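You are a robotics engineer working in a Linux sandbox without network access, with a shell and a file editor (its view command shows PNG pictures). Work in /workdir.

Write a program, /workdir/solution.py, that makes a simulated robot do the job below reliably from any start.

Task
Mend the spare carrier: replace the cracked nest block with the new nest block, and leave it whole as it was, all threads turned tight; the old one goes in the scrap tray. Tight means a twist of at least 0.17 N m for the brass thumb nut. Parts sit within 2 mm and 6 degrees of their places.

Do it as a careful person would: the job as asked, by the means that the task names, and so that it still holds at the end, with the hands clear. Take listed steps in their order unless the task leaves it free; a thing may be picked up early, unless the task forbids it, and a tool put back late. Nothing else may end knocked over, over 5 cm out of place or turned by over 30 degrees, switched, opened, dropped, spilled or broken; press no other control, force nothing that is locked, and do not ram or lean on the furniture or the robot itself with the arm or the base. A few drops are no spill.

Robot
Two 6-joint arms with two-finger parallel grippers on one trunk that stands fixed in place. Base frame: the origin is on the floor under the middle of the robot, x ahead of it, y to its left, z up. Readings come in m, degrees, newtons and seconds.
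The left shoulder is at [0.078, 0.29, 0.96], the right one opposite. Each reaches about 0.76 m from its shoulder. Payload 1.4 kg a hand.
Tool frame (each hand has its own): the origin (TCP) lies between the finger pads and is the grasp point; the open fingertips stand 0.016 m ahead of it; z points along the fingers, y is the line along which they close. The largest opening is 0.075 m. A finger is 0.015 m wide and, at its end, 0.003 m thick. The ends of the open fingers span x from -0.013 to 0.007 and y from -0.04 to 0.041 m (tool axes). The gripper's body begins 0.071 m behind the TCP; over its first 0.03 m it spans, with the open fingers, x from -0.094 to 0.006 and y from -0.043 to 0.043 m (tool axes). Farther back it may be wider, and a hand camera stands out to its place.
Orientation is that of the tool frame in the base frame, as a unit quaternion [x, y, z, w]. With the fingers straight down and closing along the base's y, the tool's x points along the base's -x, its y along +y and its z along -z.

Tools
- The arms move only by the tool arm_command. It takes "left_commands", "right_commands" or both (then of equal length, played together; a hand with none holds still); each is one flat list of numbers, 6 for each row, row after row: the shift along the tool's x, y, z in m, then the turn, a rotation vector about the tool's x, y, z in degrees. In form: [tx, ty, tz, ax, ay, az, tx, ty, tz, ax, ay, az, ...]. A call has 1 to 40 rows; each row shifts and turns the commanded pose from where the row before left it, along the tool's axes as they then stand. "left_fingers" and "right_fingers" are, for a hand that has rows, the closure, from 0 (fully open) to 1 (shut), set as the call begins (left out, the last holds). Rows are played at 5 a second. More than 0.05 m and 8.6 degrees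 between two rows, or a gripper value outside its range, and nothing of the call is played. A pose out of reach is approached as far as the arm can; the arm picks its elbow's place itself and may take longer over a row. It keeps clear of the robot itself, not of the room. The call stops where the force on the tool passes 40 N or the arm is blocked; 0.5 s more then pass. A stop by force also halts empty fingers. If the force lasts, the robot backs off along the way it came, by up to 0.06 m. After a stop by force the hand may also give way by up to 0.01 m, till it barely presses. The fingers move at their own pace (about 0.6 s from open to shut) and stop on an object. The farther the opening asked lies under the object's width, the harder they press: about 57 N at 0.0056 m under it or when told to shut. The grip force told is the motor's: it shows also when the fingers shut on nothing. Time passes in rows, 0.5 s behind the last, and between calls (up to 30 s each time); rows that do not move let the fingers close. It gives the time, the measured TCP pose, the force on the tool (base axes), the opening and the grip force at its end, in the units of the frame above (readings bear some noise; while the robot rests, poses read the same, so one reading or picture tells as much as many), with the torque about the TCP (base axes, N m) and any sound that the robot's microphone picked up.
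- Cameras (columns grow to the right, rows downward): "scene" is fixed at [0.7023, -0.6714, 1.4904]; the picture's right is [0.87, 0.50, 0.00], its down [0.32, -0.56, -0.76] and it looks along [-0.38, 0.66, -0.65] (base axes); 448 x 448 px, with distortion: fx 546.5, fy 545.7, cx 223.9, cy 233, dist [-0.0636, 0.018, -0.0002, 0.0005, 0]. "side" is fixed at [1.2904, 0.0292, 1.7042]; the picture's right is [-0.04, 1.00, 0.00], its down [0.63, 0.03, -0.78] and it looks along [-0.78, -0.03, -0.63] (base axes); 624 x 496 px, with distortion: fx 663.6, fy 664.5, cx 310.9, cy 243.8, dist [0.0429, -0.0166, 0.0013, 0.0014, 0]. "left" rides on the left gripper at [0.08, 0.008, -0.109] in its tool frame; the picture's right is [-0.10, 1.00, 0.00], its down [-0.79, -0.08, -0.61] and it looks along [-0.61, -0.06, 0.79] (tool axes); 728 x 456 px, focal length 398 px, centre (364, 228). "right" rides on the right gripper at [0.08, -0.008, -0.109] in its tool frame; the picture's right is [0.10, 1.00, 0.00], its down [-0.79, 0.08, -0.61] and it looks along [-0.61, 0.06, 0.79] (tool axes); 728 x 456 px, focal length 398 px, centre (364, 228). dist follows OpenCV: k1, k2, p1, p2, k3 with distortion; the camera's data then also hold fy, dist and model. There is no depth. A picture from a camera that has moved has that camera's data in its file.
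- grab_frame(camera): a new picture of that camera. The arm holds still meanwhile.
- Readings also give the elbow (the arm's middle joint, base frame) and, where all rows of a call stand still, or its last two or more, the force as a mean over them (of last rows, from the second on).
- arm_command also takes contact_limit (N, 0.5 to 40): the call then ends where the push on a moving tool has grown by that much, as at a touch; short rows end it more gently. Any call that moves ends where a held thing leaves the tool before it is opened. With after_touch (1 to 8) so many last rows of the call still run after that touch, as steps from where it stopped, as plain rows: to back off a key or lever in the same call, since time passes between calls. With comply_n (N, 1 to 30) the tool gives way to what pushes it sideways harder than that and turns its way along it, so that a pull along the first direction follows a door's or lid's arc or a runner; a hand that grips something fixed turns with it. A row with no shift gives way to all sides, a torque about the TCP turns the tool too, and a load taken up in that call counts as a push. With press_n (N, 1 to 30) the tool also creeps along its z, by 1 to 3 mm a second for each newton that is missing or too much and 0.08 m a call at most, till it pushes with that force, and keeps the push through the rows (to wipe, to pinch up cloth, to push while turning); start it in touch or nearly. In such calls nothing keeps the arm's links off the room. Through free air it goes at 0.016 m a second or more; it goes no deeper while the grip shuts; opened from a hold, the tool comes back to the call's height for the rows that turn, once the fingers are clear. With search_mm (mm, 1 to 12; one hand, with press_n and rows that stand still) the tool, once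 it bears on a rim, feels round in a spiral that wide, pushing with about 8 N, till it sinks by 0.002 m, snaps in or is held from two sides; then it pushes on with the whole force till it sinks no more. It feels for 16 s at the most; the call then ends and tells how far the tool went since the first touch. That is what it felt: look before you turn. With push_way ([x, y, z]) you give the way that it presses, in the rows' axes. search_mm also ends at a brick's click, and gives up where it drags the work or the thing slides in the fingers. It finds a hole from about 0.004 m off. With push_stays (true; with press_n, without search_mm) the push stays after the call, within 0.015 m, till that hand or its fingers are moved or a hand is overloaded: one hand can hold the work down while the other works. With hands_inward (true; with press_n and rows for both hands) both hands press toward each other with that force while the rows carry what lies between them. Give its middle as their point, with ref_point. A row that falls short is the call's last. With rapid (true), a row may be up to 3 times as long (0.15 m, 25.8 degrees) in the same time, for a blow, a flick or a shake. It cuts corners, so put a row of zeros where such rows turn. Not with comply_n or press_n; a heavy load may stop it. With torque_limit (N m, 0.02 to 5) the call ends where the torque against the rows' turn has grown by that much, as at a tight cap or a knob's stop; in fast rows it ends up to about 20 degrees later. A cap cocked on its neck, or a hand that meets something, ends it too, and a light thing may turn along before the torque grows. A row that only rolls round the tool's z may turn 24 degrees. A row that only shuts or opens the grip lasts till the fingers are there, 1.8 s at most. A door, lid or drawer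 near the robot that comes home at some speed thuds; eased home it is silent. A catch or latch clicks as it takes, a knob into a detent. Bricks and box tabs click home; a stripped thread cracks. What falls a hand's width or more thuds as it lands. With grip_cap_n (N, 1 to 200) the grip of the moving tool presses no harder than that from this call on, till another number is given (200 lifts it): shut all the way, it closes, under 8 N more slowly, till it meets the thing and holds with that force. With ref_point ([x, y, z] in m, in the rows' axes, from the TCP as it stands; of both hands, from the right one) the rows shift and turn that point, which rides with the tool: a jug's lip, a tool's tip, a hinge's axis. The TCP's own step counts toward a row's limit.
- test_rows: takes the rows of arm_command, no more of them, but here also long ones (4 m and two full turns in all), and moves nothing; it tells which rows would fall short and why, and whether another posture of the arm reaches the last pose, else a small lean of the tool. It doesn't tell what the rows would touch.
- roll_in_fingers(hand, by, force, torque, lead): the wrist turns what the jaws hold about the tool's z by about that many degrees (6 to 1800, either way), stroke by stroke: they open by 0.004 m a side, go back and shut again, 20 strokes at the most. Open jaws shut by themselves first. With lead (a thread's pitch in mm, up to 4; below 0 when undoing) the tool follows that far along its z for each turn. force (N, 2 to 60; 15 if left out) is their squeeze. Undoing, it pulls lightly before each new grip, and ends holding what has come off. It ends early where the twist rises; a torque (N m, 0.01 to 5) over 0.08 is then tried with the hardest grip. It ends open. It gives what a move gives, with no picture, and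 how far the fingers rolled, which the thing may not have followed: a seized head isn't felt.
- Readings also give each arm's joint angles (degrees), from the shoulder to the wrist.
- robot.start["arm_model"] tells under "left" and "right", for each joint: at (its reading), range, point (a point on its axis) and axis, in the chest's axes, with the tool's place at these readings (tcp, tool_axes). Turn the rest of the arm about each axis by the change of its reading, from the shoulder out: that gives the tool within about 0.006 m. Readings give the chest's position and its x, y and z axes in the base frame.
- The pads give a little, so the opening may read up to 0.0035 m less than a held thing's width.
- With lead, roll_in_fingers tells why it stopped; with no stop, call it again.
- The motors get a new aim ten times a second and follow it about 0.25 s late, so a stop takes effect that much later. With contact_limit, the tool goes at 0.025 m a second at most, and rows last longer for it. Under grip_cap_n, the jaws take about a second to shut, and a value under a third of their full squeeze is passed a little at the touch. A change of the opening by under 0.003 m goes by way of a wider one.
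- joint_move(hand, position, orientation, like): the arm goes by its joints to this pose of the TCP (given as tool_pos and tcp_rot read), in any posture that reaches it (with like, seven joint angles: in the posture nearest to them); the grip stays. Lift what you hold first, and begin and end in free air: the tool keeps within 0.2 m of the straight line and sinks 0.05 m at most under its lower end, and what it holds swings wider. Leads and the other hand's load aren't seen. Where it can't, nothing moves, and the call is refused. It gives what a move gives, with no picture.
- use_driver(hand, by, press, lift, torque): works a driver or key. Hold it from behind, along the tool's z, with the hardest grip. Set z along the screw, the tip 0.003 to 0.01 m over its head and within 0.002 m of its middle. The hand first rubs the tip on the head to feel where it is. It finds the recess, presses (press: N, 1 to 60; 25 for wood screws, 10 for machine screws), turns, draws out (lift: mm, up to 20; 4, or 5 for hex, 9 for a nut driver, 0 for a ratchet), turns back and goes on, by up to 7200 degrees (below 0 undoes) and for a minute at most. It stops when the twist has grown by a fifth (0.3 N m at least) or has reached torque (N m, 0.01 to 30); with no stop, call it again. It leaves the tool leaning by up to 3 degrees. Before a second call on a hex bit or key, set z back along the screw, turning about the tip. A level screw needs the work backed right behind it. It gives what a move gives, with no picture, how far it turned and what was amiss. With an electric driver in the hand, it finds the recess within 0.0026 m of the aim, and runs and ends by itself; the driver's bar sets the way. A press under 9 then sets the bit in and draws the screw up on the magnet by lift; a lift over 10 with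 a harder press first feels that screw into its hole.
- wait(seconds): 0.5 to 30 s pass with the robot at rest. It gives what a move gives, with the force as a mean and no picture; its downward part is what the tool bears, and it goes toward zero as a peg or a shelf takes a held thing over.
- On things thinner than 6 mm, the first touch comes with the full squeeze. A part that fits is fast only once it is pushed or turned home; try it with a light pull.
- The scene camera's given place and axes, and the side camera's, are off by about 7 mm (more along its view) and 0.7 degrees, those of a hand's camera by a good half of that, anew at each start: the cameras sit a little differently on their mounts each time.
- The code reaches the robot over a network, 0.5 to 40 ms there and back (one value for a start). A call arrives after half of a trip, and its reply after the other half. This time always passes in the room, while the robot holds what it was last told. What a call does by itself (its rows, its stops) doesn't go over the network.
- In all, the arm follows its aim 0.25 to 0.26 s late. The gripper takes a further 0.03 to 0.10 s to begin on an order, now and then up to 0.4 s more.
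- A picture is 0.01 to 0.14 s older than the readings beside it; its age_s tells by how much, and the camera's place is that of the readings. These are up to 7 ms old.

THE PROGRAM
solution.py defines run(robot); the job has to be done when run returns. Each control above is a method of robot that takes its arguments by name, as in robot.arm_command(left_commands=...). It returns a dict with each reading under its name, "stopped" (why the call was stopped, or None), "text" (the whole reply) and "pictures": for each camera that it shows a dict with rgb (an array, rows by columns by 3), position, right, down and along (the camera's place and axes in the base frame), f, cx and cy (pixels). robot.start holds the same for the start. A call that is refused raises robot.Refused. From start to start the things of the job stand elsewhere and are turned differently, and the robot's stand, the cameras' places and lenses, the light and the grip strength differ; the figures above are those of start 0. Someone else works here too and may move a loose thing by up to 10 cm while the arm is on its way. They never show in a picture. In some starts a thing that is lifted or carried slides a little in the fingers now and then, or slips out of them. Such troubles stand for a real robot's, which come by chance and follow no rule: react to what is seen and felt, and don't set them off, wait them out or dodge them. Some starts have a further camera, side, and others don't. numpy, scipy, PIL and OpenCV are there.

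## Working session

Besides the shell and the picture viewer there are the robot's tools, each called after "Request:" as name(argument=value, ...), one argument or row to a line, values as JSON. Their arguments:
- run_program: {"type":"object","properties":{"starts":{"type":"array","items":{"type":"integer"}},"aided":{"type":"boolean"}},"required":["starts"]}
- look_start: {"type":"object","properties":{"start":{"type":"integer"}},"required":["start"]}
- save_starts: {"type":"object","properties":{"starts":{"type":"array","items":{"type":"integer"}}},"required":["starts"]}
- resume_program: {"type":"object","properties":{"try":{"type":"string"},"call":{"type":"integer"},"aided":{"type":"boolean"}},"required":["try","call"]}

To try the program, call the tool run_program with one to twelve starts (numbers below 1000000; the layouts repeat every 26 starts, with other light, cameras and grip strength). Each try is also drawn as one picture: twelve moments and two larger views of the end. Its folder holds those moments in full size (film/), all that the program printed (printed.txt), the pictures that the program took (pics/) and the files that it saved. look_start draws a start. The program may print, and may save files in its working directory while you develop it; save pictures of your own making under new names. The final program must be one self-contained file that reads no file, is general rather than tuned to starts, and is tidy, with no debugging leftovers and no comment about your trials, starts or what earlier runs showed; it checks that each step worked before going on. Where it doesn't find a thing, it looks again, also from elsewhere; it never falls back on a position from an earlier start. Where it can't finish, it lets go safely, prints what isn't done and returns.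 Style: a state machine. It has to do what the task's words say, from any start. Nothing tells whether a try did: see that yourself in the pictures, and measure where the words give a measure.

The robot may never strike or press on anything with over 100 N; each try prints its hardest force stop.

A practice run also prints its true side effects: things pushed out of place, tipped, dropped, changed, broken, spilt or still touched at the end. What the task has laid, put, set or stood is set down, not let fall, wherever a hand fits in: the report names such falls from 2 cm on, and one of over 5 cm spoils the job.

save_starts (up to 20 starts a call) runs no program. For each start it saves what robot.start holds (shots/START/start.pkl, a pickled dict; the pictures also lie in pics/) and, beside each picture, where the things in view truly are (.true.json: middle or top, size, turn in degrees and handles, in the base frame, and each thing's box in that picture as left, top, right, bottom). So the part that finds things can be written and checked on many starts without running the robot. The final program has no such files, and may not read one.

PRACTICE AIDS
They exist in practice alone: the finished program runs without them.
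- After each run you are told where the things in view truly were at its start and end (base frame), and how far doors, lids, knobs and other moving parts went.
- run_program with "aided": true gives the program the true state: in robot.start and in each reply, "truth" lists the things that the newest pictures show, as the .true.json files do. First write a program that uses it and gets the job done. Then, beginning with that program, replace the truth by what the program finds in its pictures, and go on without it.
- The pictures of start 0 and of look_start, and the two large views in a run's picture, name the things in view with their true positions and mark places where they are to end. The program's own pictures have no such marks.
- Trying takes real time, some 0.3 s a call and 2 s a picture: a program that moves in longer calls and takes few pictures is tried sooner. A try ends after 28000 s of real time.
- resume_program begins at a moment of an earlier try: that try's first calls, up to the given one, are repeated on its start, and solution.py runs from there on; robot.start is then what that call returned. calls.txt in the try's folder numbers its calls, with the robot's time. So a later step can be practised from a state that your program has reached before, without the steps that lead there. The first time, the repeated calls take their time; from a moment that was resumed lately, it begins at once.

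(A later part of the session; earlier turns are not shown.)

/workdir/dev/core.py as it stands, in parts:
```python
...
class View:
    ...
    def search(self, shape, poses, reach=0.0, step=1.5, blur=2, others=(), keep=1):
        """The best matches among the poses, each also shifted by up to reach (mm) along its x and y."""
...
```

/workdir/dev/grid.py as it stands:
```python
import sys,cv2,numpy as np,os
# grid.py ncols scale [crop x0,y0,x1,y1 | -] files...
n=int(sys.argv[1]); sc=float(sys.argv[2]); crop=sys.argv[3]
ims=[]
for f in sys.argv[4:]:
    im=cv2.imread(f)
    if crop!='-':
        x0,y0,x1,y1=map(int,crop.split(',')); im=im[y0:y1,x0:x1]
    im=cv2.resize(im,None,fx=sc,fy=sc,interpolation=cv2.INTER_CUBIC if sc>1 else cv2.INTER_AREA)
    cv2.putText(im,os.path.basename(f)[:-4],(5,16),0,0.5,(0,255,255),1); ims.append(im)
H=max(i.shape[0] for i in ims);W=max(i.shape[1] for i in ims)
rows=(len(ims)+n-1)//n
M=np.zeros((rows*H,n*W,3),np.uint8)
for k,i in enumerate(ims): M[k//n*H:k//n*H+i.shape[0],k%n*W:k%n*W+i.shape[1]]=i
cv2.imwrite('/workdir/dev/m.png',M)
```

Request:
run_program(
  starts=[119,120,121,122,123,124,125,127,105,116,118,104],
  aided=true,
)

```text
start 119: the program ran to its end; ended at 758 s after 547 calls; force stops 0; side effects: none; picture: runs/030_start119/film.png
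truly, at the start (base frame, m): new nest block middle [0.518, 0.165, 0.819], turned -109.0 degrees; strap clamp middle [0.468, 0.012, 0.838], turned -90.0 degrees; strap clamp middle [0.468, -0.092, 0.838], turned -90.0 degrees; brass thumb nut middle [0.468, 0.012, 0.851], turned -90.0 degrees; brass thumb nut middle [0.468, -0.092, 0.851], turned -90.0 degrees; cracked nest block middle [0.468, -0.04, 0.836], turned -90.0 degrees; scrap tray top [0.468, -0.25, 0.804], turned -90.0 degrees; scrap tray middle [0.468, -0.25, 0.816], turned -90.0 degrees; spare carrier middle [0.468, -0.04, 0.828], turned -90.0 degrees; spare part tray middle [0.514, 0.166, 0.804], turned -109.0 degrees; timer dial middle [0.644, -0.13, 0.859], turned to -60.0 degrees (shut -60.0, open 60.0); start button middle [0.642, -0.225, 0.853], slid to -0.0 (shut 0.0, open 0.003); emergency stop button middle [0.66, 0.178, 0.881], slid to 0.0 (shut 0.0, open 0.007)
truly, at the end (base frame, m): new nest block middle [0.465, -0.041, 0.836], turned -91.0 degrees; strap clamp middle [0.465, 0.012, 0.838], turned -91.0 degrees; strap clamp middle [0.463, -0.094, 0.838], turned -90.0 degrees; brass thumb nut middle [0.465, 0.011, 0.851], turned -119.0 degrees; brass thumb nut middle [0.464, -0.093, 0.851], turned -115.0 degrees; cracked nest block middle [0.466, -0.251, 0.818], turned -90.0 degrees; scrap tray top [0.468, -0.25, 0.804], turned -90.0 degrees; scrap tray middle [0.468, -0.25, 0.816], turned -90.0 degrees
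truly, parts that move: timer dial turns from -60 (shut) to 60 (open) degrees: -60 at the start, -60 to -60 on the way, -60 at the end; start button slides from 0 (shut) to 3 (open) mm: -0 at the start, -0 to -0 on the way, -0 at the end; emergency stop button slides from 0 (shut) to 7 (open) mm: 0 at the start, 0 to 0 on the way, 0 at the end; trim dial turns from -90 (shut) to 90 (open) degrees: 0 at the start, 0 to 0 on the way, 0 at the end; feed button slides from 0 (shut) to 3 (open) mm: -0 at the start, -0 to -0 on the way, -0 at the end; return button slides from 0 (shut) to 3 (open) mm: -0 at the start, -0 to -0 on the way, -0 at the end; curing box lid turns from 0 (shut) to 105 (open) degrees: -0 at the start, -0 to -0 on the way, -0 at the end; nest switch turns from 0 (shut) to 90 (open) degrees: 0 at the start, 0 to 0 on the way, 0 at the end
The carrier is mended.

start 120: the program ran to its end; ended at 766 s after 546 calls; force stops 0; side effects: none; picture: runs/030_start120/film.png
truly, at the start (base frame, m): new nest block middle [0.566, 0.299, 0.814], turned 119.0 degrees; strap clamp middle [0.468, 0.112, 0.838], turned -90.0 degrees; strap clamp middle [0.468, 0.008, 0.838], turned -90.0 degrees; brass thumb nut middle [0.468, 0.112, 0.851], turned -90.0 degrees; brass thumb nut middle [0.468, 0.008, 0.851], turned -90.0 degrees; cracked nest block middle [0.468, 0.06, 0.836], turned -90.0 degrees; scrap tray top [0.468, -0.15, 0.804], turned -90.0 degrees; scrap tray middle [0.468, -0.15, 0.816], turned -90.0 degrees; spare carrier middle [0.468, 0.06, 0.828], turned -90.0 degrees; spare part tray middle [0.468, 0.265, 0.804], turned -90.0 degrees; start button middle [0.642, -0.125, 0.853], slid to -0.0 (shut 0.0, open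 0.003); timer dial middle [0.644, -0.03, 0.859], turned to -60.0 degrees (shut -60.0, open 60.0); curing box cord middle [0.771, -0.202, 0.823]; curing box middle [0.715, -0.075, 0.828], turned -90.0 degrees; emergency stop button middle [0.66, 0.278, 0.881], slid to 0.0 (shut 0.0, open 0.007); curing box lid middle [0.749, -0.075, 0.884], turned to -0.0 degrees (shut 0.0, open 105.0)
truly, at the end (base frame, m): new nest block middle [0.465, 0.061, 0.836], turned 90.0 degrees; strap clamp middle [0.464, 0.112, 0.838], turned -93.0 degrees; strap clamp middle [0.465, 0.008, 0.838], turned -87.0 degrees; brass thumb nut middle [0.465, 0.112, 0.851], turned -115.0 degrees; brass thumb nut middle [0.465, 0.008, 0.851], turned -116.0 degrees; cracked nest block middle [0.464, -0.149, 0.818], turned -91.0 degrees; scrap tray top [0.468, -0.15, 0.804], turned -90.0 degrees; spare part tray middle [0.468, 0.265, 0.804], turned -90.0 degrees; scrap tray middle [0.468, -0.15, 0.816], turned -90.0 degrees; return button middle [0.644, 0.398, 0.855], slid to -0.0 (shut 0.0, open 0.003); feed button middle [0.644, 0.345, 0.855], slid to -0.0 (shut 0.0, open 0.003)
truly, parts that move: start button slides from 0 (shut) to 3 (open) mm: -0 at the start, -0 to -0 on the way, -0 at the end; timer dial turns from -60 (shut) to 60 (open) degrees: -60 at the start, -60 to -60 on the way, -60 at the end; emergency stop button slides from 0 (shut) to 7 (open) mm: 0 at the start, 0 to 0 on the way, 0 at the end; curing box lid turns from 0 (shut) to 105 (open) degrees: -0 at the start, -0 to -0 on the way, -0 at the end; test button slides from 0 (shut) to 3 (open) mm: -0 at the start, -0 to -0 on the way, -0 at the end; return button slides from 0 (shut) to 3 (open) mm: -0 at the start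, -0 to -0 on the way, -0 at the end; store button slides from 0 (shut) to 3 (open) mm: -0 at the start, -0 to -0 on the way, -0 at the end; feed button slides from 0 (shut) to 3 (open) mm: -0 at the start, -0 to -0 on the way, -0 at the end
The carrier is mended.

start 121: the program ran to its end; ended at 738 s after 507 calls; force stops 0; side effects: none; picture: runs/030_start121/film.png
truly, at the start (base frame, m): new nest block middle [0.456, 0.277, 0.819], turned 24.0 degrees; strap clamp middle [0.418, 0.112, 0.838], turned -90.0 degrees; strap clamp middle [0.418, 0.008, 0.838], turned -90.0 degrees; brass thumb nut middle [0.418, 0.112, 0.851], turned -90.0 degrees; brass thumb nut middle [0.418, 0.008, 0.851], turned -90.0 degrees; cracked nest block middle [0.418, 0.06, 0.836], turned -90.0 degrees; scrap tray top [0.418, -0.15, 0.804], turned -90.0 degrees; spare part tray middle [0.475, 0.276, 0.804], turned -73.0 degrees; scrap tray middle [0.418, -0.15, 0.816], turned -90.0 degrees; spare carrier middle [0.418, 0.06, 0.828], turned -90.0 degrees; emergency stop button middle [0.61, 0.278, 0.881], slid to 0.0 (shut 0.0, open 0.007); feed button middle [0.594, 0.345, 0.855], slid to -0.0 (shut 0.0, open 0.003); return button middle [0.594, 0.398, 0.855], slid to -0.0 (shut 0.0, open 0.003); green pass box middle [0.63, 0.175, 0.817], turned -88.0 degrees; timer dial middle [0.594, -0.03, 0.859], turned to -60.0 degrees (shut -60.0, open 60.0); start button middle [0.592, -0.125, 0.853], slid to -0.0 (shut 0.0, open 0.003)
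truly, at the end (base frame, m): new nest block middle [0.415, 0.061, 0.836], turned 89.0 degrees; strap clamp middle [0.416, 0.113, 0.838], turned -89.0 degrees; strap clamp middle [0.416, 0.008, 0.838], turned -91.0 degrees; brass thumb nut middle [0.415, 0.112, 0.851], turned -112.0 degrees; brass thumb nut middle [0.416, 0.008, 0.851], turned -115.0 degrees; cracked nest block middle [0.412, -0.152, 0.818], turned -90.0 degrees; scrap tray top [0.418, -0.15, 0.804], turned -90.0 degrees; spare part tray middle [0.475, 0.276, 0.804], turned -73.0 degrees; return button middle [0.594, 0.398, 0.855], slid to -0.0 (shut 0.0, open 0.003); feed button middle [0.594, 0.345, 0.855], slid to -0.0 (shut 0.0, open 0.003); emergency stop button middle [0.61, 0.278, 0.881], slid to 0.0 (shut 0.0, open 0.007); scrap tray middle [0.418, -0.15, 0.816], turned -90.0 degrees; nest switch middle [0.645, 0.4, 0.861], turned to 0.0 degrees (shut 0.0, open 90.0)
truly, parts that move: emergency stop button slides from 0 (shut) to 7 (open) mm: 0 at the start, 0 to 0 on the way, 0 at the end; feed button slides from 0 (shut) to 3 (open) mm: -0 at the start, -0 to -0 on the way, -0 at the end; return button slides from 0 (shut) to 3 (open) mm: -0 at the start, -0 to -0 on the way, -0 at the end; timer dial turns from -60 (shut) to 60 (open) degrees: -60 at the start, -60 to -60 on the way, -60 at the end; start button slides from 0 (shut) to 3 (open) mm: -0 at the start, -0 to -0 on the way, -0 at the end; test button slides from 0 (shut) to 3 (open) mm: -0 at the start, -0 to -0 on the way, -0 at the end; store button slides from 0 (shut) to 3 (open) mm: -0 at the start, -0 to -0 on the way, -0 at the end; trim dial turns from -90 (shut) to 90 (open) degrees: 0 at the start, 0 to 0 on the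 way, 0 at the end
The carrier is mended.

start 122: the program ran to its end; ended at 719 s after 498 calls; force stops 0; side effects: none; picture: runs/030_start122/film.png
truly, at the start (base frame, m): new nest block middle [0.464, 0.21, 0.819], turned -10.0 degrees; strap clamp middle [0.418, 0.012, 0.838], turned -90.0 degrees; strap clamp middle [0.418, -0.092, 0.838], turned -90.0 degrees; brass thumb nut middle [0.418, 0.012, 0.851], turned -90.0 degrees; brass thumb nut middle [0.418, -0.092, 0.851], turned -90.0 degrees; cracked nest block middle [0.418, -0.04, 0.836], turned -90.0 degrees; scrap tray top [0.418, -0.25, 0.804], turned -90.0 degrees; scrap tray middle [0.418, -0.25, 0.816], turned -90.0 degrees; spare carrier middle [0.418, -0.04, 0.828], turned -90.0 degrees; spare part tray middle [0.474, 0.177, 0.804], turned -99.0 degrees; timer dial middle [0.594, -0.13, 0.859], turned to -60.0 degrees (shut -60.0, open 60.0); start button middle [0.592, -0.225, 0.853], slid to -0.0 (shut 0.0, open 0.003); emergency stop button middle [0.61, 0.178, 0.881], slid to 0.0 (shut 0.0, open 0.007); feed button middle [0.594, 0.245, 0.855], slid to -0.0 (shut 0.0, open 0.003); curing box middle [0.665, -0.175, 0.828], turned -90.0 degrees; red reject box middle [0.634, -0.025, 0.817], turned -93.0 degrees
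truly, at the end (base frame, m): new nest block middle [0.414, -0.04, 0.836], turned -91.0 degrees; strap clamp middle [0.414, 0.012, 0.838], turned -90.0 degrees; strap clamp middle [0.413, -0.093, 0.838], turned -92.0 degrees; brass thumb nut middle [0.414, 0.012, 0.851], turned -114.0 degrees; brass thumb nut middle [0.413, -0.092, 0.851], turned -115.0 degrees; cracked nest block middle [0.413, -0.251, 0.818], turned -91.0 degrees; scrap tray top [0.418, -0.25, 0.804], turned -90.0 degrees; scrap tray middle [0.418, -0.25, 0.816], turned -90.0 degrees; store button middle [0.592, 0.428, 0.843], slid to -0.0 (shut 0.0, open 0.003); trim dial middle [0.6, 0.482, 0.849], turned to 0.0 degrees (shut -90.0, open 90.0); test button middle [0.592, 0.395, 0.843], slid to -0.0 (shut 0.0, open 0.003); return button middle [0.594, 0.298, 0.855], slid to -0.0 (shut 0.0, open 0.003); spare part tray middle [0.474, 0.177, 0.804], turned -99.0 degrees; feed button middle [0.594, 0.245, 0.855], slid to -0.0 (shut 0.0, open 0.003)
truly, parts that move: timer dial turns from -60 (shut) to 60 (open) degrees: -60 at the start, -60 to -60 on the way, -60 at the end; start button slides from 0 (shut) to 3 (open) mm: -0 at the start, -0 to -0 on the way, -0 at the end; emergency stop button slides from 0 (shut) to 7 (open) mm: 0 at the start, 0 to 0 on the way, 0 at the end; feed button slides from 0 (shut) to 3 (open) mm: -0 at the start, -0 to -0 on the way, -0 at the end; store button slides from 0 (shut) to 3 (open) mm: -0 at the start, -0 to -0 on the way, -0 at the end; trim dial turns from -90 (shut) to 90 (open) degrees: 0 at the start, 0 to 0 on the way, 0 at the end; test button slides from 0 (shut) to 3 (open) mm: -0 at the start, -0 to -0 on the way, -0 at the end; return button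 slides from 0 (shut) to 3 (open) mm: -0 at the start, -0 to -0 on the way, -0 at the end
The carrier is mended.

start 123: the program ran to its end; ended at 702 s after 492 calls; force stops 0; side effects: none; picture: runs/030_start123/film.png
truly, at the start (base frame, m): new nest block middle [0.371, 0.315, 0.819], turned 106.0 degrees; strap clamp middle [0.368, 0.112, 0.838], turned -90.0 degrees; strap clamp middle [0.368, 0.008, 0.838], turned -90.0 degrees; brass thumb nut middle [0.368, 0.112, 0.851], turned -90.0 degrees; brass thumb nut middle [0.368, 0.008, 0.851], turned -90.0 degrees; cracked nest block middle [0.368, 0.06, 0.836], turned -90.0 degrees; scrap tray top [0.368, -0.15, 0.804], turned -90.0 degrees; scrap tray middle [0.368, -0.15, 0.816], turned -90.0 degrees; start button middle [0.542, -0.125, 0.853], slid to -0.0 (shut 0.0, open 0.003); spare part tray middle [0.38, 0.3, 0.804], turned -64.0 degrees; spare carrier middle [0.368, 0.06, 0.828], turned -90.0 degrees; emergency stop button middle [0.56, 0.278, 0.881], slid to 0.0 (shut 0.0, open 0.007); curing box cord middle [0.671, -0.202, 0.823]; feed button middle [0.544, 0.345, 0.855], slid to -0.0 (shut 0.0, open 0.003); timer dial middle [0.544, -0.03, 0.859], turned to -60.0 degrees (shut -60.0, open 60.0); curing box middle [0.615, -0.075, 0.828], turned -90.0 degrees
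truly, at the end (base frame, m): new nest block middle [0.36, 0.062, 0.836], turned 93.0 degrees; strap clamp middle [0.357, 0.115, 0.838], turned -88.0 degrees; strap clamp middle [0.361, 0.01, 0.838], turned -85.0 degrees; brass thumb nut middle [0.357, 0.114, 0.851], turned -119.0 degrees; brass thumb nut middle [0.362, 0.01, 0.851], turned -108.0 degrees; cracked nest block middle [0.364, -0.153, 0.818], turned -90.0 degrees; scrap tray top [0.368, -0.15, 0.804], turned -90.0 degrees; spare part tray middle [0.38, 0.3, 0.804], turned -64.0 degrees; test button middle [0.542, 0.495, 0.843], slid to -0.0 (shut 0.0, open 0.003); return button middle [0.544, 0.398, 0.855], slid to -0.0 (shut 0.0, open 0.003); feed button middle [0.544, 0.345, 0.855], slid to -0.0 (shut 0.0, open 0.003); nest switch middle [0.595, 0.4, 0.861], turned to 0.0 degrees (shut 0.0, open 90.0); emergency stop button middle [0.56, 0.278, 0.881], slid to 0.0 (shut 0.0, open 0.007); scrap tray middle [0.368, -0.15, 0.816], turned -90.0 degrees
truly, parts that move: start button slides from 0 (shut) to 3 (open) mm: -0 at the start, -0 to -0 on the way, -0 at the end; emergency stop button slides from 0 (shut) to 7 (open) mm: 0 at the start, 0 to 0 on the way, 0 at the end; feed button slides from 0 (shut) to 3 (open) mm: -0 at the start, -0 to -0 on the way, -0 at the end; timer dial turns from -60 (shut) to 60 (open) degrees: -60 at the start, -60 to -60 on the way, -60 at the end; curing box lid turns from 0 (shut) to 105 (open) degrees: -0 at the start, -0 to -0 on the way, -0 at the end; test button slides from 0 (shut) to 3 (open) mm: -0 at the start, -0 to -0 on the way, -0 at the end; return button slides from 0 (shut) to 3 (open) mm: -0 at the start, -0 to -0 on the way, -0 at the end; store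 button slides from 0 (shut) to 3 (open) mm: -0 at the start, -0 to -0 on the way, -0 at the end
The carrier is mended.

start 124: the program ran to its end; ended at 757 s after 557 calls; force stops 0; side effects: none; picture: runs/030_start124/film.png
truly, at the start (base frame, m): new nest block middle [0.386, 0.196, 0.819], turned -90.0 degrees; strap clamp middle [0.418, 0.012, 0.838], turned -90.0 degrees; strap clamp middle [0.418, -0.092, 0.838], turned -90.0 degrees; brass thumb nut middle [0.418, 0.012, 0.851], turned -90.0 degrees; brass thumb nut middle [0.418, -0.092, 0.851], turned -90.0 degrees; cracked nest block middle [0.418, -0.04, 0.836], turned -90.0 degrees; scrap tray top [0.418, -0.25, 0.804], turned -90.0 degrees; spare carrier middle [0.418, -0.04, 0.828], turned -90.0 degrees; scrap tray middle [0.418, -0.25, 0.816], turned -90.0 degrees; spare part tray middle [0.382, 0.196, 0.804], turned -90.0 degrees; timer dial middle [0.594, -0.13, 0.859], turned to -60.0 degrees (shut -60.0, open 60.0); start button middle [0.592, -0.225, 0.853], slid to -0.0 (shut 0.0, open 0.003); emergency stop button middle [0.61, 0.178, 0.881], slid to 0.0 (shut 0.0, open 0.007); feed button middle [0.594, 0.245, 0.855], slid to -0.0 (shut 0.0, open 0.003); red reject box middle [0.634, -0.025, 0.817], turned -93.0 degrees; curing box middle [0.665, -0.175, 0.828], turned -90.0 degrees
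truly, at the end (base frame, m): new nest block middle [0.415, -0.042, 0.836], turned -91.0 degrees; strap clamp middle [0.415, 0.011, 0.838], turned -92.0 degrees; strap clamp middle [0.414, -0.094, 0.838], turned -88.0 degrees; brass thumb nut middle [0.415, 0.011, 0.851], turned -118.0 degrees; brass thumb nut middle [0.414, -0.093, 0.851], turned -115.0 degrees; cracked nest block middle [0.377, -0.26, 0.818], turned -91.0 degrees; scrap tray top [0.413, -0.25, 0.804], turned -91.0 degrees; scrap tray middle [0.413, -0.25, 0.816], turned -91.0 degrees; spare part tray middle [0.382, 0.196, 0.804], turned -90.0 degrees; store button middle [0.592, 0.428, 0.843], slid to -0.0 (shut 0.0, open 0.003); trim dial middle [0.6, 0.482, 0.849], turned to 0.0 degrees (shut -90.0, open 90.0); test button middle [0.592, 0.395, 0.843], slid to -0.0 (shut 0.0, open 0.003); return button middle [0.594, 0.298, 0.855], slid to -0.0 (shut 0.0, open 0.003); feed button middle [0.594, 0.245, 0.855], slid to -0.0 (shut 0.0, open 0.003)
truly, parts that move: timer dial turns from -60 (shut) to 60 (open) degrees: -60 at the start, -60 to -60 on the way, -60 at the end; start button slides from 0 (shut) to 3 (open) mm: -0 at the start, -0 to -0 on the way, -0 at the end; emergency stop button slides from 0 (shut) to 7 (open) mm: 0 at the start, 0 to 0 on the way, 0 at the end; feed button slides from 0 (shut) to 3 (open) mm: -0 at the start, -0 to -0 on the way, -0 at the end; store button slides from 0 (shut) to 3 (open) mm: -0 at the start, -0 to -0 on the way, -0 at the end; test button slides from 0 (shut) to 3 (open) mm: -0 at the start, -0 to -0 on the way, -0 at the end; trim dial turns from -90 (shut) to 90 (open) degrees: 0 at the start, 0 to 0 on the way, 0 at the end; return button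 slides from 0 (shut) to 3 (open) mm: -0 at the start, -0 to -0 on the way, -0 at the end
tighten: a thumb nut is not seen on its stud
tighten: a thumb nut is not seen on its stud
tighten: a thumb nut is not seen on its stud
The carrier is mended.

start 125: the program ran to its end; ended at 762 s after 543 calls; force stops 0; side effects: none; picture: runs/030_start125/film.png
truly, at the start (base frame, m): new nest block middle [0.516, 0.358, 0.819], turned -76.0 degrees; strap clamp middle [0.468, 0.162, 0.838], turned -90.0 degrees; strap clamp middle [0.468, 0.058, 0.838], turned -90.0 degrees; brass thumb nut middle [0.468, 0.162, 0.851], turned -90.0 degrees; brass thumb nut middle [0.468, 0.058, 0.851], turned -90.0 degrees; cracked nest block middle [0.468, 0.11, 0.836], turned -90.0 degrees; scrap tray top [0.468, -0.1, 0.804], turned -90.0 degrees; spare carrier middle [0.468, 0.11, 0.828], turned -90.0 degrees; scrap tray middle [0.468, -0.1, 0.816], turned -90.0 degrees; spare part tray middle [0.512, 0.357, 0.804], turned -76.0 degrees; start button middle [0.642, -0.075, 0.853], slid to -0.0 (shut 0.0, open 0.003); timer dial middle [0.644, 0.02, 0.859], turned to -60.0 degrees (shut -60.0, open 60.0); emergency stop button middle [0.66, 0.328, 0.881], slid to 0.0 (shut 0.0, open 0.007)
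truly, at the end (base frame, m): new nest block middle [0.465, 0.111, 0.836], turned -90.0 degrees; strap clamp middle [0.464, 0.163, 0.838], turned -88.0 degrees; strap clamp middle [0.465, 0.058, 0.838], turned -87.0 degrees; brass thumb nut middle [0.464, 0.163, 0.851], turned -113.0 degrees; brass thumb nut middle [0.466, 0.059, 0.851], turned -113.0 degrees; cracked nest block middle [0.468, -0.083, 0.818], turned -135.0 degrees; scrap tray top [0.468, -0.1, 0.804], turned -90.0 degrees; spare part tray middle [0.512, 0.357, 0.804], turned -76.0 degrees; return button middle [0.644, 0.448, 0.855], slid to -0.0 (shut 0.0, open 0.003); feed button middle [0.644, 0.395, 0.855], slid to -0.0 (shut 0.0, open 0.003); test button middle [0.642, 0.545, 0.843], slid to -0.0 (shut 0.0, open 0.003); store button middle [0.642, 0.578, 0.843], slid to -0.0 (shut 0.0, open 0.003)
truly, parts that move: start button slides from 0 (shut) to 3 (open) mm: -0 at the start, -0 to -0 on the way, -0 at the end; timer dial turns from -60 (shut) to 60 (open) degrees: -60 at the start, -60 to -60 on the way, -60 at the end; emergency stop button slides from 0 (shut) to 7 (open) mm: 0 at the start, 0 to 0 on the way, 0 at the end; return button slides from 0 (shut) to 3 (open) mm: -0 at the start, -0 to -0 on the way, -0 at the end; feed button slides from 0 (shut) to 3 (open) mm: -0 at the start, -0 to -0 on the way, -0 at the end; test button slides from 0 (shut) to 3 (open) mm: -0 at the start, -0 to -0 on the way, -0 at the end; store button slides from 0 (shut) to 3 (open) mm: -0 at the start, -0 to -0 on the way, -0 at the end; curing box lid turns from 0 (shut) to 105 (open) degrees: -0 at the start, -0 to -0 on the way, -0 at the end
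The carrier is mended.

start 127: the program ran to its end; ended at 751 s after 549 calls; force stops 0; side effects: none; picture: runs/030_start127/film.png
truly, at the start (base frame, m): new nest block middle [0.524, 0.158, 0.819], turned -75.0 degrees; strap clamp middle [0.468, 0.012, 0.838], turned -90.0 degrees; strap clamp middle [0.468, -0.092, 0.838], turned -90.0 degrees; brass thumb nut middle [0.468, 0.012, 0.851], turned -90.0 degrees; brass thumb nut middle [0.468, -0.092, 0.851], turned -90.0 degrees; cracked nest block middle [0.468, -0.04, 0.836], turned -90.0 degrees; scrap tray top [0.468, -0.25, 0.804], turned -90.0 degrees; scrap tray middle [0.468, -0.25, 0.816], turned -90.0 degrees; spare carrier middle [0.468, -0.04, 0.828], turned -90.0 degrees; spare part tray middle [0.521, 0.157, 0.804], turned -75.0 degrees; timer dial middle [0.644, -0.13, 0.859], turned to -60.0 degrees (shut -60.0, open 60.0); start button middle [0.642, -0.225, 0.853], slid to -0.0 (shut 0.0, open 0.003); emergency stop button middle [0.66, 0.178, 0.881], slid to 0.0 (shut 0.0, open 0.007); feed button middle [0.644, 0.245, 0.855], slid to -0.0 (shut 0.0, open 0.003)
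truly, at the end (base frame, m): new nest block middle [0.466, -0.041, 0.836], turned -90.0 degrees; strap clamp middle [0.466, 0.012, 0.838], turned -93.0 degrees; strap clamp middle [0.465, -0.093, 0.838], turned -89.0 degrees; brass thumb nut middle [0.466, 0.012, 0.851], turned -115.0 degrees; brass thumb nut middle [0.466, -0.092, 0.851], turned -115.0 degrees; cracked nest block middle [0.468, -0.25, 0.818], turned -90.0 degrees; scrap tray top [0.468, -0.25, 0.804], turned -90.0 degrees; scrap tray middle [0.468, -0.25, 0.816], turned -90.0 degrees
truly, parts that move: timer dial turns from -60 (shut) to 60 (open) degrees: -60 at the start, -60 to -60 on the way, -60 at the end; start button slides from 0 (shut) to 3 (open) mm: -0 at the start, -0 to -0 on the way, -0 at the end; emergency stop button slides from 0 (shut) to 7 (open) mm: 0 at the start, 0 to 0 on the way, 0 at the end; feed button slides from 0 (shut) to 3 (open) mm: -0 at the start, -0 to -0 on the way, -0 at the end; test button slides from 0 (shut) to 3 (open) mm: -0 at the start, -0 to -0 on the way, -0 at the end; trim dial turns from -90 (shut) to 90 (open) degrees: 0 at the start, 0 to 0 on the way, 0 at the end; return button slides from 0 (shut) to 3 (open) mm: -0 at the start, -0 to -0 on the way, -0 at the end; curing box lid turns from 0 (shut) to 105 (open) degrees: -0 at the start, -0 to -0 on the way, -0 at the end
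The carrier is mended.

start 105: the program ran to its end; ended at 711 s after 509 calls; force stops 0; side effects: none; picture: runs/030_start105/film.png
truly, at the start (base frame, m): new nest block middle [0.364, 0.239, 0.819], turned 179.0 degrees; strap clamp middle [0.368, 0.112, 0.838], turned -90.0 degrees; strap clamp middle [0.368, 0.008, 0.838], turned -90.0 degrees; brass thumb nut middle [0.368, 0.112, 0.851], turned -90.0 degrees; brass thumb nut middle [0.368, 0.008, 0.851], turned -90.0 degrees; cracked nest block middle [0.368, 0.06, 0.836], turned -90.0 degrees; scrap tray top [0.368, -0.15, 0.804], turned -90.0 degrees; scrap tray middle [0.368, -0.15, 0.816], turned -90.0 degrees; spare carrier middle [0.368, 0.06, 0.828], turned -90.0 degrees; spare part tray middle [0.382, 0.284, 0.804], turned -91.0 degrees; emergency stop button middle [0.56, 0.278, 0.881], slid to 0.0 (shut 0.0, open 0.007); timer dial middle [0.544, -0.03, 0.859], turned to -60.0 degrees (shut -60.0, open 60.0); start button middle [0.542, -0.125, 0.853], slid to -0.0 (shut 0.0, open 0.003); feed button middle [0.544, 0.345, 0.855], slid to -0.0 (shut 0.0, open 0.003); green pass box middle [0.58, 0.175, 0.817], turned -88.0 degrees; return button middle [0.544, 0.398, 0.855], slid to -0.0 (shut 0.0, open 0.003)
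truly, at the end (base frame, m): new nest block middle [0.366, 0.06, 0.836], turned -90.0 degrees; strap clamp middle [0.367, 0.112, 0.838], turned -89.0 degrees; strap clamp middle [0.367, 0.007, 0.838], turned -90.0 degrees; brass thumb nut middle [0.366, 0.112, 0.851], turned -113.0 degrees; brass thumb nut middle [0.366, 0.008, 0.851], turned -117.0 degrees; cracked nest block middle [0.365, -0.154, 0.818], turned -92.0 degrees; scrap tray top [0.368, -0.15, 0.804], turned -90.0 degrees; spare part tray middle [0.382, 0.284, 0.804], turned -91.0 degrees; return button middle [0.544, 0.398, 0.855], slid to -0.0 (shut 0.0, open 0.003); feed button middle [0.544, 0.345, 0.855], slid to -0.0 (shut 0.0, open 0.003); emergency stop button middle [0.56, 0.278, 0.881], slid to 0.0 (shut 0.0, open 0.007); scrap tray middle [0.368, -0.15, 0.816], turned -90.0 degrees
truly, parts that move: emergency stop button slides from 0 (shut) to 7 (open) mm: 0 at the start, 0 to 0 on the way, 0 at the end; timer dial turns from -60 (shut) to 60 (open) degrees: -60 at the start, -60 to -60 on the way, -60 at the end; start button slides from 0 (shut) to 3 (open) mm: -0 at the start, -0 to -0 on the way, -0 at the end; feed button slides from 0 (shut) to 3 (open) mm: -0 at the start, -0 to -0 on the way, -0 at the end; return button slides from 0 (shut) to 3 (open) mm: -0 at the start, -0 to -0 on the way, -0 at the end; test button slides from 0 (shut) to 3 (open) mm: -0 at the start, -0 to -0 on the way, -0 at the end; store button slides from 0 (shut) to 3 (open) mm: -0 at the start, -0 to -0 on the way, -0 at the end; nest switch turns from 0 (shut) to 90 (open) degrees: 0 at the start, 0 to 0 on the way, 0 at the end
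The carrier is mended.

start 116: the program ran to its end; ended at 716 s after 524 calls; force stops 0; side effects: none; picture: runs/030_start116/film.png
truly, at the start (base frame, m): new nest block middle [0.39, 0.258, 0.819], turned -68.0 degrees; strap clamp middle [0.418, 0.062, 0.838], turned -90.0 degrees; strap clamp middle [0.418, -0.042, 0.838], turned -90.0 degrees; brass thumb nut middle [0.418, 0.062, 0.851], turned -90.0 degrees; brass thumb nut middle [0.418, -0.042, 0.851], turned -90.0 degrees; cracked nest block middle [0.418, 0.01, 0.836], turned -90.0 degrees; scrap tray top [0.418, -0.2, 0.804], turned -90.0 degrees; spare part tray middle [0.393, 0.239, 0.804], turned -104.0 degrees; spare carrier middle [0.418, 0.01, 0.828], turned -90.0 degrees; scrap tray middle [0.418, -0.2, 0.816], turned -90.0 degrees; emergency stop button middle [0.61, 0.228, 0.881], slid to 0.0 (shut 0.0, open 0.007); feed button middle [0.594, 0.295, 0.855], slid to -0.0 (shut 0.0, open 0.003); timer dial middle [0.594, -0.08, 0.859], turned to -60.0 degrees (shut -60.0, open 60.0); start button middle [0.592, -0.175, 0.853], slid to -0.0 (shut 0.0, open 0.003); green pass box middle [0.63, 0.125, 0.817], turned -88.0 degrees; return button middle [0.594, 0.348, 0.855], slid to -0.0 (shut 0.0, open 0.003)
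truly, at the end (base frame, m): new nest block middle [0.413, 0.01, 0.836], turned -90.0 degrees; strap clamp middle [0.414, 0.063, 0.838], turned -90.0 degrees; strap clamp middle [0.414, -0.042, 0.838], turned -91.0 degrees; brass thumb nut middle [0.413, 0.062, 0.851], turned -115.0 degrees; brass thumb nut middle [0.414, -0.042, 0.851], turned -113.0 degrees; cracked nest block middle [0.413, -0.201, 0.818], turned -90.0 degrees; scrap tray top [0.418, -0.2, 0.804], turned -90.0 degrees; spare part tray middle [0.393, 0.239, 0.804], turned -104.0 degrees; scrap tray middle [0.418, -0.2, 0.816], turned -90.0 degrees; return button middle [0.594, 0.348, 0.855], slid to -0.0 (shut 0.0, open 0.003); feed button middle [0.594, 0.295, 0.855], slid to -0.0 (shut 0.0, open 0.003); nest switch middle [0.645, 0.35, 0.861], turned to 0.0 degrees (shut 0.0, open 90.0)
truly, parts that move: emergency stop button slides from 0 (shut) to 7 (open) mm: 0 at the start, 0 to 0 on the way, 0 at the end; feed button slides from 0 (shut) to 3 (open) mm: -0 at the start, -0 to -0 on the way, -0 at the end; timer dial turns from -60 (shut) to 60 (open) degrees: -60 at the start, -60 to -60 on the way, -60 at the end; start button slides from 0 (shut) to 3 (open) mm: -0 at the start, -0 to -0 on the way, -0 at the end; return button slides from 0 (shut) to 3 (open) mm: -0 at the start, -0 to -0 on the way, -0 at the end; store button slides from 0 (shut) to 3 (open) mm: -0 at the start, -0 to -0 on the way, -0 at the end; test button slides from 0 (shut) to 3 (open) mm: -0 at the start, -0 to -0 on the way, -0 at the end; nest switch turns from 0 (shut) to 90 (open) degrees: 0 at the start, 0 to 0 on the way, 0 at the end
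The carrier is mended.

start 118: the program ran to its end; ended at 775 s after 552 calls; force stops 0; side effects: none; picture: runs/030_start118/film.png
truly, at the start (base frame, m): new nest block middle [0.452, 0.301, 0.819], turned -75.0 degrees; strap clamp middle [0.418, 0.162, 0.838], turned -90.0 degrees; strap clamp middle [0.418, 0.058, 0.838], turned -90.0 degrees; brass thumb nut middle [0.418, 0.162, 0.851], turned -90.0 degrees; brass thumb nut middle [0.418, 0.058, 0.851], turned -90.0 degrees; cracked nest block middle [0.418, 0.11, 0.836], turned -90.0 degrees; scrap tray top [0.418, -0.1, 0.804], turned -90.0 degrees; scrap tray middle [0.418, -0.1, 0.816], turned -90.0 degrees; spare part tray middle [0.448, 0.3, 0.804], turned -75.0 degrees; spare carrier middle [0.418, 0.11, 0.828], turned -90.0 degrees; start button middle [0.592, -0.075, 0.853], slid to -0.0 (shut 0.0, open 0.003); emergency stop button middle [0.61, 0.328, 0.881], slid to 0.0 (shut 0.0, open 0.007); curing box cord middle [0.721, -0.152, 0.823]; feed button middle [0.594, 0.395, 0.855], slid to -0.0 (shut 0.0, open 0.003); timer dial middle [0.594, 0.02, 0.859], turned to -60.0 degrees (shut -60.0, open 60.0); green pass box middle [0.63, 0.225, 0.817], turned -88.0 degrees
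truly, at the end (base frame, m): new nest block middle [0.412, 0.113, 0.836], turned -88.0 degrees; strap clamp middle [0.409, 0.165, 0.838], turned -87.0 degrees; strap clamp middle [0.414, 0.06, 0.838], turned -89.0 degrees; brass thumb nut middle [0.41, 0.164, 0.851], turned -114.0 degrees; brass thumb nut middle [0.413, 0.06, 0.851], turned -115.0 degrees; cracked nest block middle [0.422, -0.101, 0.818], turned -90.0 degrees; scrap tray top [0.418, -0.1, 0.804], turned -90.0 degrees; spare part tray middle [0.448, 0.3, 0.804], turned -75.0 degrees; feed button middle [0.594, 0.395, 0.855], slid to -0.0 (shut 0.0, open 0.003); emergency stop button middle [0.61, 0.328, 0.881], slid to 0.0 (shut 0.0, open 0.007); spare carrier middle [0.411, 0.112, 0.828], turned -88.0 degrees
truly, parts that move: start button slides from 0 (shut) to 3 (open) mm: -0 at the start, -0 to -0 on the way, -0 at the end; emergency stop button slides from 0 (shut) to 7 (open) mm: 0 at the start, 0 to 0 on the way, 0 at the end; feed button slides from 0 (shut) to 3 (open) mm: -0 at the start, -0 to -0 on the way, -0 at the end; timer dial turns from -60 (shut) to 60 (open) degrees: -60 at the start, -60 to -60 on the way, -60 at the end; test button slides from 0 (shut) to 3 (open) mm: -0 at the start, -0 to -0 on the way, -0 at the end; store button slides from 0 (shut) to 3 (open) mm: -0 at the start, -0 to -0 on the way, -0 at the end; trim dial turns from -90 (shut) to 90 (open) degrees: 0 at the start, 0 to 0 on the way, 0 at the end; curing box lid turns from 0 (shut) to 105 (open) degrees: -0 at the start, -0 to -0 on the way, -0 at the end
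The carrier is mended.

start 104: the program ran to its end; ended at 750 s after 540 calls; force stops 0; side effects: none; picture: runs/030_start104/film.png
truly, at the start (base frame, m): new nest block middle [0.453, 0.225, 0.819], turned 176.0 degrees; strap clamp middle [0.468, 0.062, 0.838], turned -90.0 degrees; strap clamp middle [0.468, -0.042, 0.838], turned -90.0 degrees; brass thumb nut middle [0.468, 0.062, 0.851], turned -90.0 degrees; brass thumb nut middle [0.468, -0.042, 0.851], turned -90.0 degrees; cracked nest block middle [0.468, 0.01, 0.836], turned -90.0 degrees; scrap tray top [0.468, -0.2, 0.804], turned -90.0 degrees; spare part tray middle [0.458, 0.194, 0.804], turned -94.0 degrees; spare carrier middle [0.468, 0.01, 0.828], turned -90.0 degrees; scrap tray middle [0.468, -0.2, 0.816], turned -90.0 degrees; emergency stop button middle [0.66, 0.228, 0.881], slid to 0.0 (shut 0.0, open 0.007); feed button middle [0.644, 0.295, 0.855], slid to -0.0 (shut 0.0, open 0.003); return button middle [0.644, 0.348, 0.855], slid to -0.0 (shut 0.0, open 0.003); green pass box middle [0.68, 0.125, 0.817], turned -88.0 degrees; timer dial middle [0.644, -0.08, 0.859], turned to -60.0 degrees (shut -60.0, open 60.0)
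truly, at the end (base frame, m): new nest block middle [0.466, 0.011, 0.836], turned -90.0 degrees; strap clamp middle [0.465, 0.063, 0.838], turned -92.0 degrees; strap clamp middle [0.466, -0.042, 0.838], turned -88.0 degrees; brass thumb nut middle [0.466, 0.062, 0.851], turned -112.0 degrees; brass thumb nut middle [0.466, -0.042, 0.851], turned -118.0 degrees; cracked nest block middle [0.465, -0.199, 0.818], turned -90.0 degrees; scrap tray top [0.468, -0.2, 0.804], turned -90.0 degrees; spare part tray middle [0.458, 0.194, 0.804], turned -94.0 degrees; scrap tray middle [0.468, -0.2, 0.816], turned -90.0 degrees; store button middle [0.642, 0.478, 0.843], slid to -0.0 (shut 0.0, open 0.003); test button middle [0.642, 0.445, 0.843], slid to -0.0 (shut 0.0, open 0.003); trim dial middle [0.65, 0.532, 0.849], turned to 0.0 degrees (shut -90.0, open 90.0); return button middle [0.644, 0.348, 0.855], slid to -0.0 (shut 0.0, open 0.003)
truly, parts that move: emergency stop button slides from 0 (shut) to 7 (open) mm: 0 at the start, 0 to 0 on the way, 0 at the end; feed button slides from 0 (shut) to 3 (open) mm: -0 at the start, -0 to -0 on the way, -0 at the end; return button slides from 0 (shut) to 3 (open) mm: -0 at the start, -0 to -0 on the way, -0 at the end; timer dial turns from -60 (shut) to 60 (open) degrees: -60 at the start, -60 to -60 on the way, -60 at the end; store button slides from 0 (shut) to 3 (open) mm: -0 at the start, -0 to -0 on the way, -0 at the end; test button slides from 0 (shut) to 3 (open) mm: -0 at the start, -0 to -0 on the way, -0 at the end; trim dial turns from -90 (shut) to 90 (open) degrees: 0 at the start, 0 to 0 on the way, 0 at the end; start button slides from 0 (shut) to 3 (open) mm: -0 at the start, -0 to -0 on the way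, -0 at the end
The carrier is mended.
```

```bash
cd /workdir; grep -c '' runs/030_start124/log.txt; grep -n 'STOP\|NOTE' runs/030_*/log.txt | cut -c1-220 | head -20; grep -n -A14 '== scrap' runs/030_start124/log.txt | cut -c1-200; grep -n -B5 -A1 '!! tighten' runs/030_start124/log.txt | cut -c1-170
```

```text
387
142:== scrap end -1 brown call 201 clock 292 real 504
143-   [203] held rel [ -42.2 -222.2   18.3    0.1   -0.    -0.7] in hand [  10.7   -0.2   29.    -0.1 -151.3   -0.2] TRUE [0.376, -0.261, 0.856] -91.0 tilt 1
144-   [203] tray_near None
145-   [204] tray_near [ 389.1 -253.7  800. ] 0.7
146-   [211] block_near brown [ 387.4 -255.8  801.6] rel [ -41.2 -222.5  -20.4   -0.6    0.9   -1.2] TRUE [0.377, -0.26, 0.818] -91.0 tilt 0
147-== pick end -1 yellow call 211 clock 306 real 532
148-   [212] block_near yellow [349.8 202.6 806.6] rel [-72.8 236.3 -15.4   1.4   2.   -0.3] TRUE [0.386, 0.196, 0.819] -90.0 tilt 0
149-   [216] block_near yellow [368.8 192.6 799.1] rel [-54.  226.  -22.9   0.4   0.5  -1.3] TRUE [0.386, 0.196, 0.819] -90.0 tilt 0
150-   plan_pick ('left', 28, np.float64(-0.5302126393627216), np.True_)
151-   [219] block_near yellow [345.4 207.4 801.6] rel [-77.2 241.1 -20.4   0.4   0.7  -0.5] TRUE [0.357, 0.215, 0.819] -90.0 tilt 0
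152-   [221] settle miss [-0.4 -0.1 -1.5  0.3  0.5 -0. ] F [ 0.2 -0.5  2.9]
153-   [222] block_near yellow [337.8 211.8 801.4] rel [-84.7 245.7 -20.6   0.3   0.6  -1.1] TRUE [0.356, 0.216, 0.819] -89.0 tilt 0
154-   [223] settle miss [ 0.2 -1.3  1.1 -0.1 -0.3  0. ] F [-0.4 -1.2  3.3]
155-   [224] jaws 0 -> 43.3 tip [-62.5 256.7  -4.4] F [-2.2 -1.1  4.1]
156-   [226] held rel [-66.6 257.4  15.9   0.3   0.9  -0.1] in hand [   9.     0.2   27.5    0.  -151.4    0.6] TRUE [0.353, 0.218, 0.855] -90.0 tilt 0
206-   [313] see left C [399.  -45.8] -0.6 tip [-1.6 51.7 32.9] op 39.0 TRUE [0.416, -0.039, 0.828] -89.0 tilt 0
207-   [313] nut 1 seen 4.71 count 4.67 TRUE 4.61
208-   [315] settle miss [ 1.6 -0.2  1.  -0.4 -0.4 -0. ] F [-1.2  0.   0.3]
209-   [316] jaws 0 -> 23.0 tip [-1.7 53.5 31.9] F [-3.   0.8  0.1]
210-   [319] see left C [399.1 -45.9] -0.7 tip [ 0.1 51.8 35.4] op 39.0 TRUE [0.416, -0.039, 0.828] -89.0 tilt 0
211:!! tighten: a thumb nut is not seen on its stud
212-== tighten end 1 yellow call 320 clock 425 real 723
--
217-   [327] nut 1 seen 4.32 count 4.08 TRUE 4.03
218-   [329] settle miss [-1.1  0.3  1.3  0.2  0.4  0.2] F [ 1.7 -1.9 -0.6]
219-   [330] settle miss [-0.5  1.3  1.1  0.2  0.  -0. ] F [ 0.7 -0.4  2.8]
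220-   [331] jaws 0 -> 23.0 tip [-1.4 51.7 27.1] F [ 1.8 -0.1  1.9]
221-   [334] see left C [399. -46.] -0.5 tip [ 0.3 51.5 34.2] op 39.0 TRUE [0.416, -0.039, 0.828] -89.0 tilt 0
222:!! tighten: a thumb nut is not seen on its stud
223-== tighten end 1 yellow call 335 clock 446 real 753
--
228-   [343] nut 1 seen 3.72 count 3.50 TRUE 3.45
229-   [345] settle miss [-0.  -0.8  0.3  0.1 -0.2 -0. ] F [ 0.5 -0.8 -0.7]
230-   [346] settle miss [-0.8  0.8  0.6  0.3  0.3 -0.2] F [-1.7  1.9  2.3]
231-   [347] jaws 0 -> 22.8 tip [-1.2 52.2 31. ] F [-3.   3.4  2.3]
232-   [350] see left C [399.2 -46.1] -0.5 tip [-0.4 51.8 31.8] op 38.8 TRUE [0.416, -0.039, 0.828] -89.0 tilt 0
233:!! tighten: a thumb nut is not seen on its stud
234-== tighten end 1 yellow call 351 clock 467 real 777
```

View /workdir/runs/030_start123/film.png

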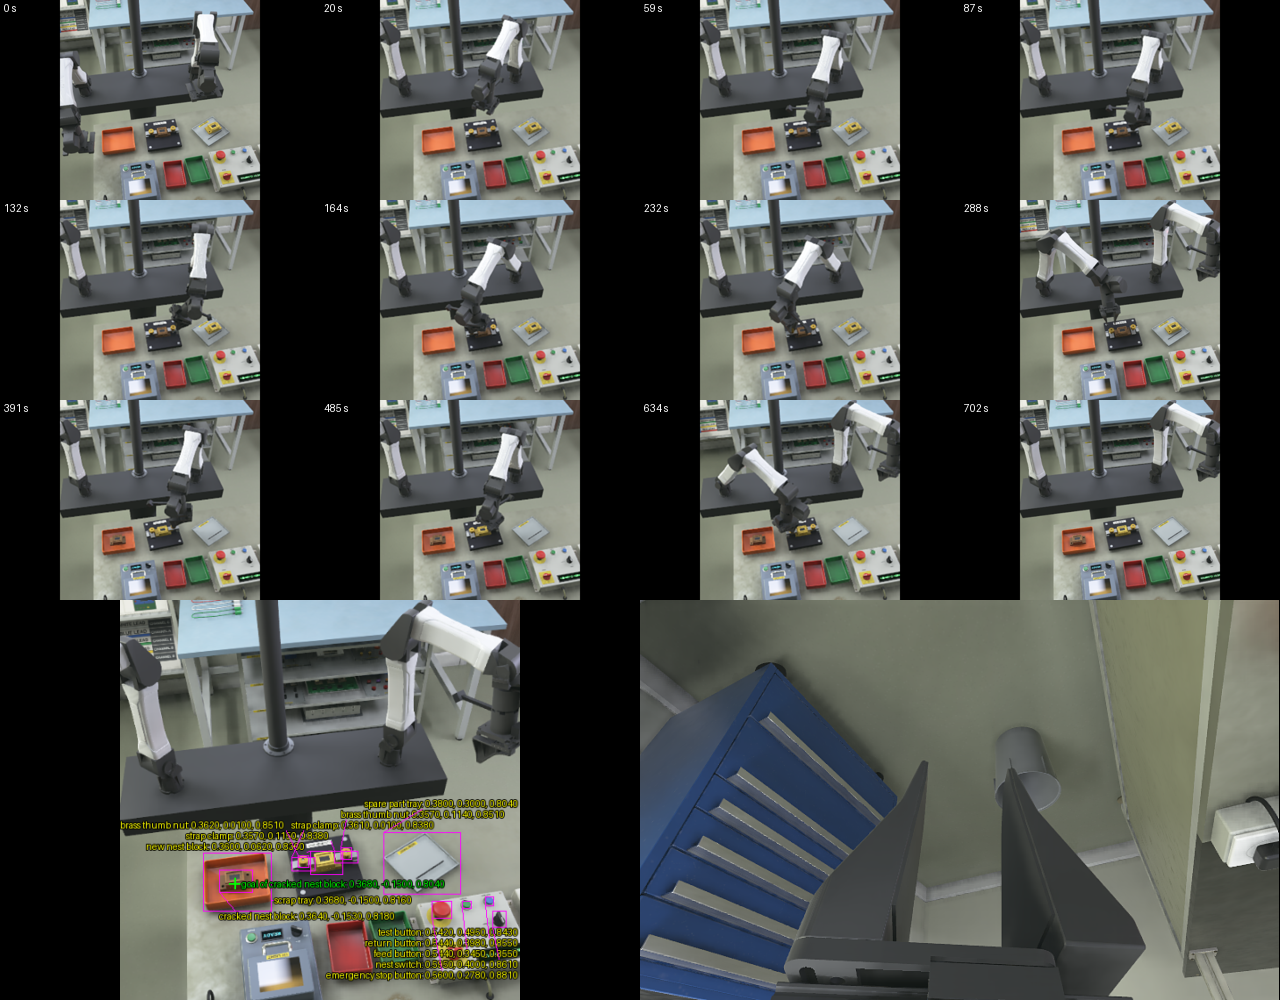

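```bash
cd /workdir && python3 dev/grid.py 3 0.6 - runs/030_start124/{h0203,b0216,b0219,b0222,v0319,v0334}.jpg
```

```text
(no output)
```

View /workdir/dev/m.png

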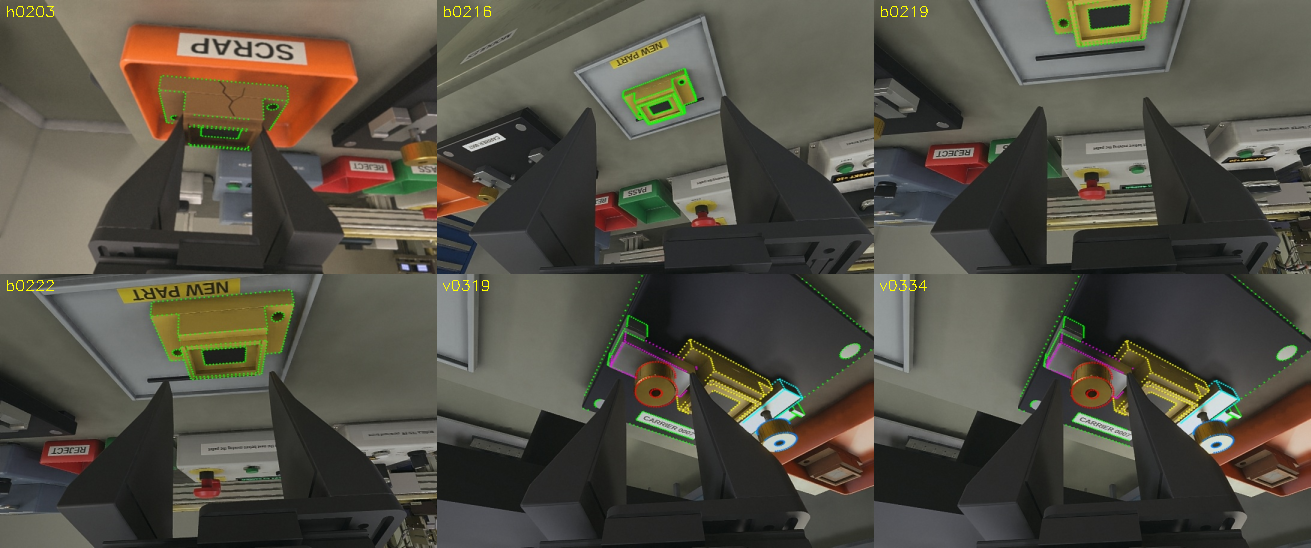

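```bash
cd /workdir && cat > dev/slides.py <<'EOF'
import re,sys,glob,numpy as np
for f in sorted(glob.glob(sys.argv[1]+'/log.txt')):
    out=[];last=None;lastb=None
    for l in open(f):
        if l.startswith('== pick'): last=None
        m=re.search(r'\[(\d+)\] held rel.*in hand \[(.*?)\]',l)
        if m:
            v=np.array(m.group(2).split(),float); v[3:]*=np.sign(v[4])
            if last is not None and (np.abs(v-last)[:3].max()>1.0 or abs(v[4]-last[4])>2): out.append(f'slide@{m.group(1)} {(v-last).round(1)}')
            last=v
        m=re.search(r'\[(\d+)\] block_near yellow.*TRUE \[(.*?)\]',l)
        if m:
            v=np.array(m.group(2).split(','),float)
            if lastb is not None and last is None and 0.004<np.abs(v-lastb).max(): out.append(f'moved@{m.group(1)} {((v-lastb)*1e3).round()}')
            lastb=v
        if 'tray_near None' in l: out.append('trayNone')
    print(f[5:-8],*out)
EOF
python3 dev/slides.py 'runs/0[23][780]_start*' | grep -v '^020'; python3 dev/carr.py 2>&1 | tail -5; cat dev/carr.py
```

```text
027_start2
027_start22
027_start24
027_start25
027_start5
027_start9 slide@208 [ 0.8 -0.1  3.4 -0.3  1.6  0.5]
028_start104
028_start105
028_start107
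028_start108
028_start110
028_start111
028_start112
028_start114 slide@194 [ 3.  -0.1  8.   0.   4.3  0.1]
028_start115
028_start116
028_start117
028_start118
030_start104
030_start105
030_start116
030_start118 slide@208 [0.6 0.  2.4 0.1 1.  0.1]
030_start119
030_start120 trayNone
030_start121
030_start122
030_start123 slide@203 [ 0.3  0.   2.2 -0.1  1.5  0. ]
030_start124 trayNone moved@219 [-29.  19.   0.]
030_start125
030_start127
import sys,re
for run in sys.argv[1:]:
    print(run); last=None; line=''
    for l in open(run+'/log.txt'):
        if l.startswith('=='):
            m=l.split(); line+=' | %s%s'%(m[1],m[3] if m[1]!='end' else '')
        m=re.search(r'\[(\d+)\] see \w+ C .*TRUE \[([-\d.]+), ([-\d.]+), [-\d.]+\] ([-\d.]+)',l)
        if m:
            c=[float(m.group(2))*1e3,float(m.group(3))*1e3,float(m.group(4))]
            if last:
                d=[a-b for a,b in zip(c,last)]
                if max(abs(d[0]),abs(d[1]),abs(d[2])*1.5)>0.35: line+=' [%s]%+.1f,%+.1f,%+.1f'%(m.group(1),*d)
            last=c
    print(line)
```

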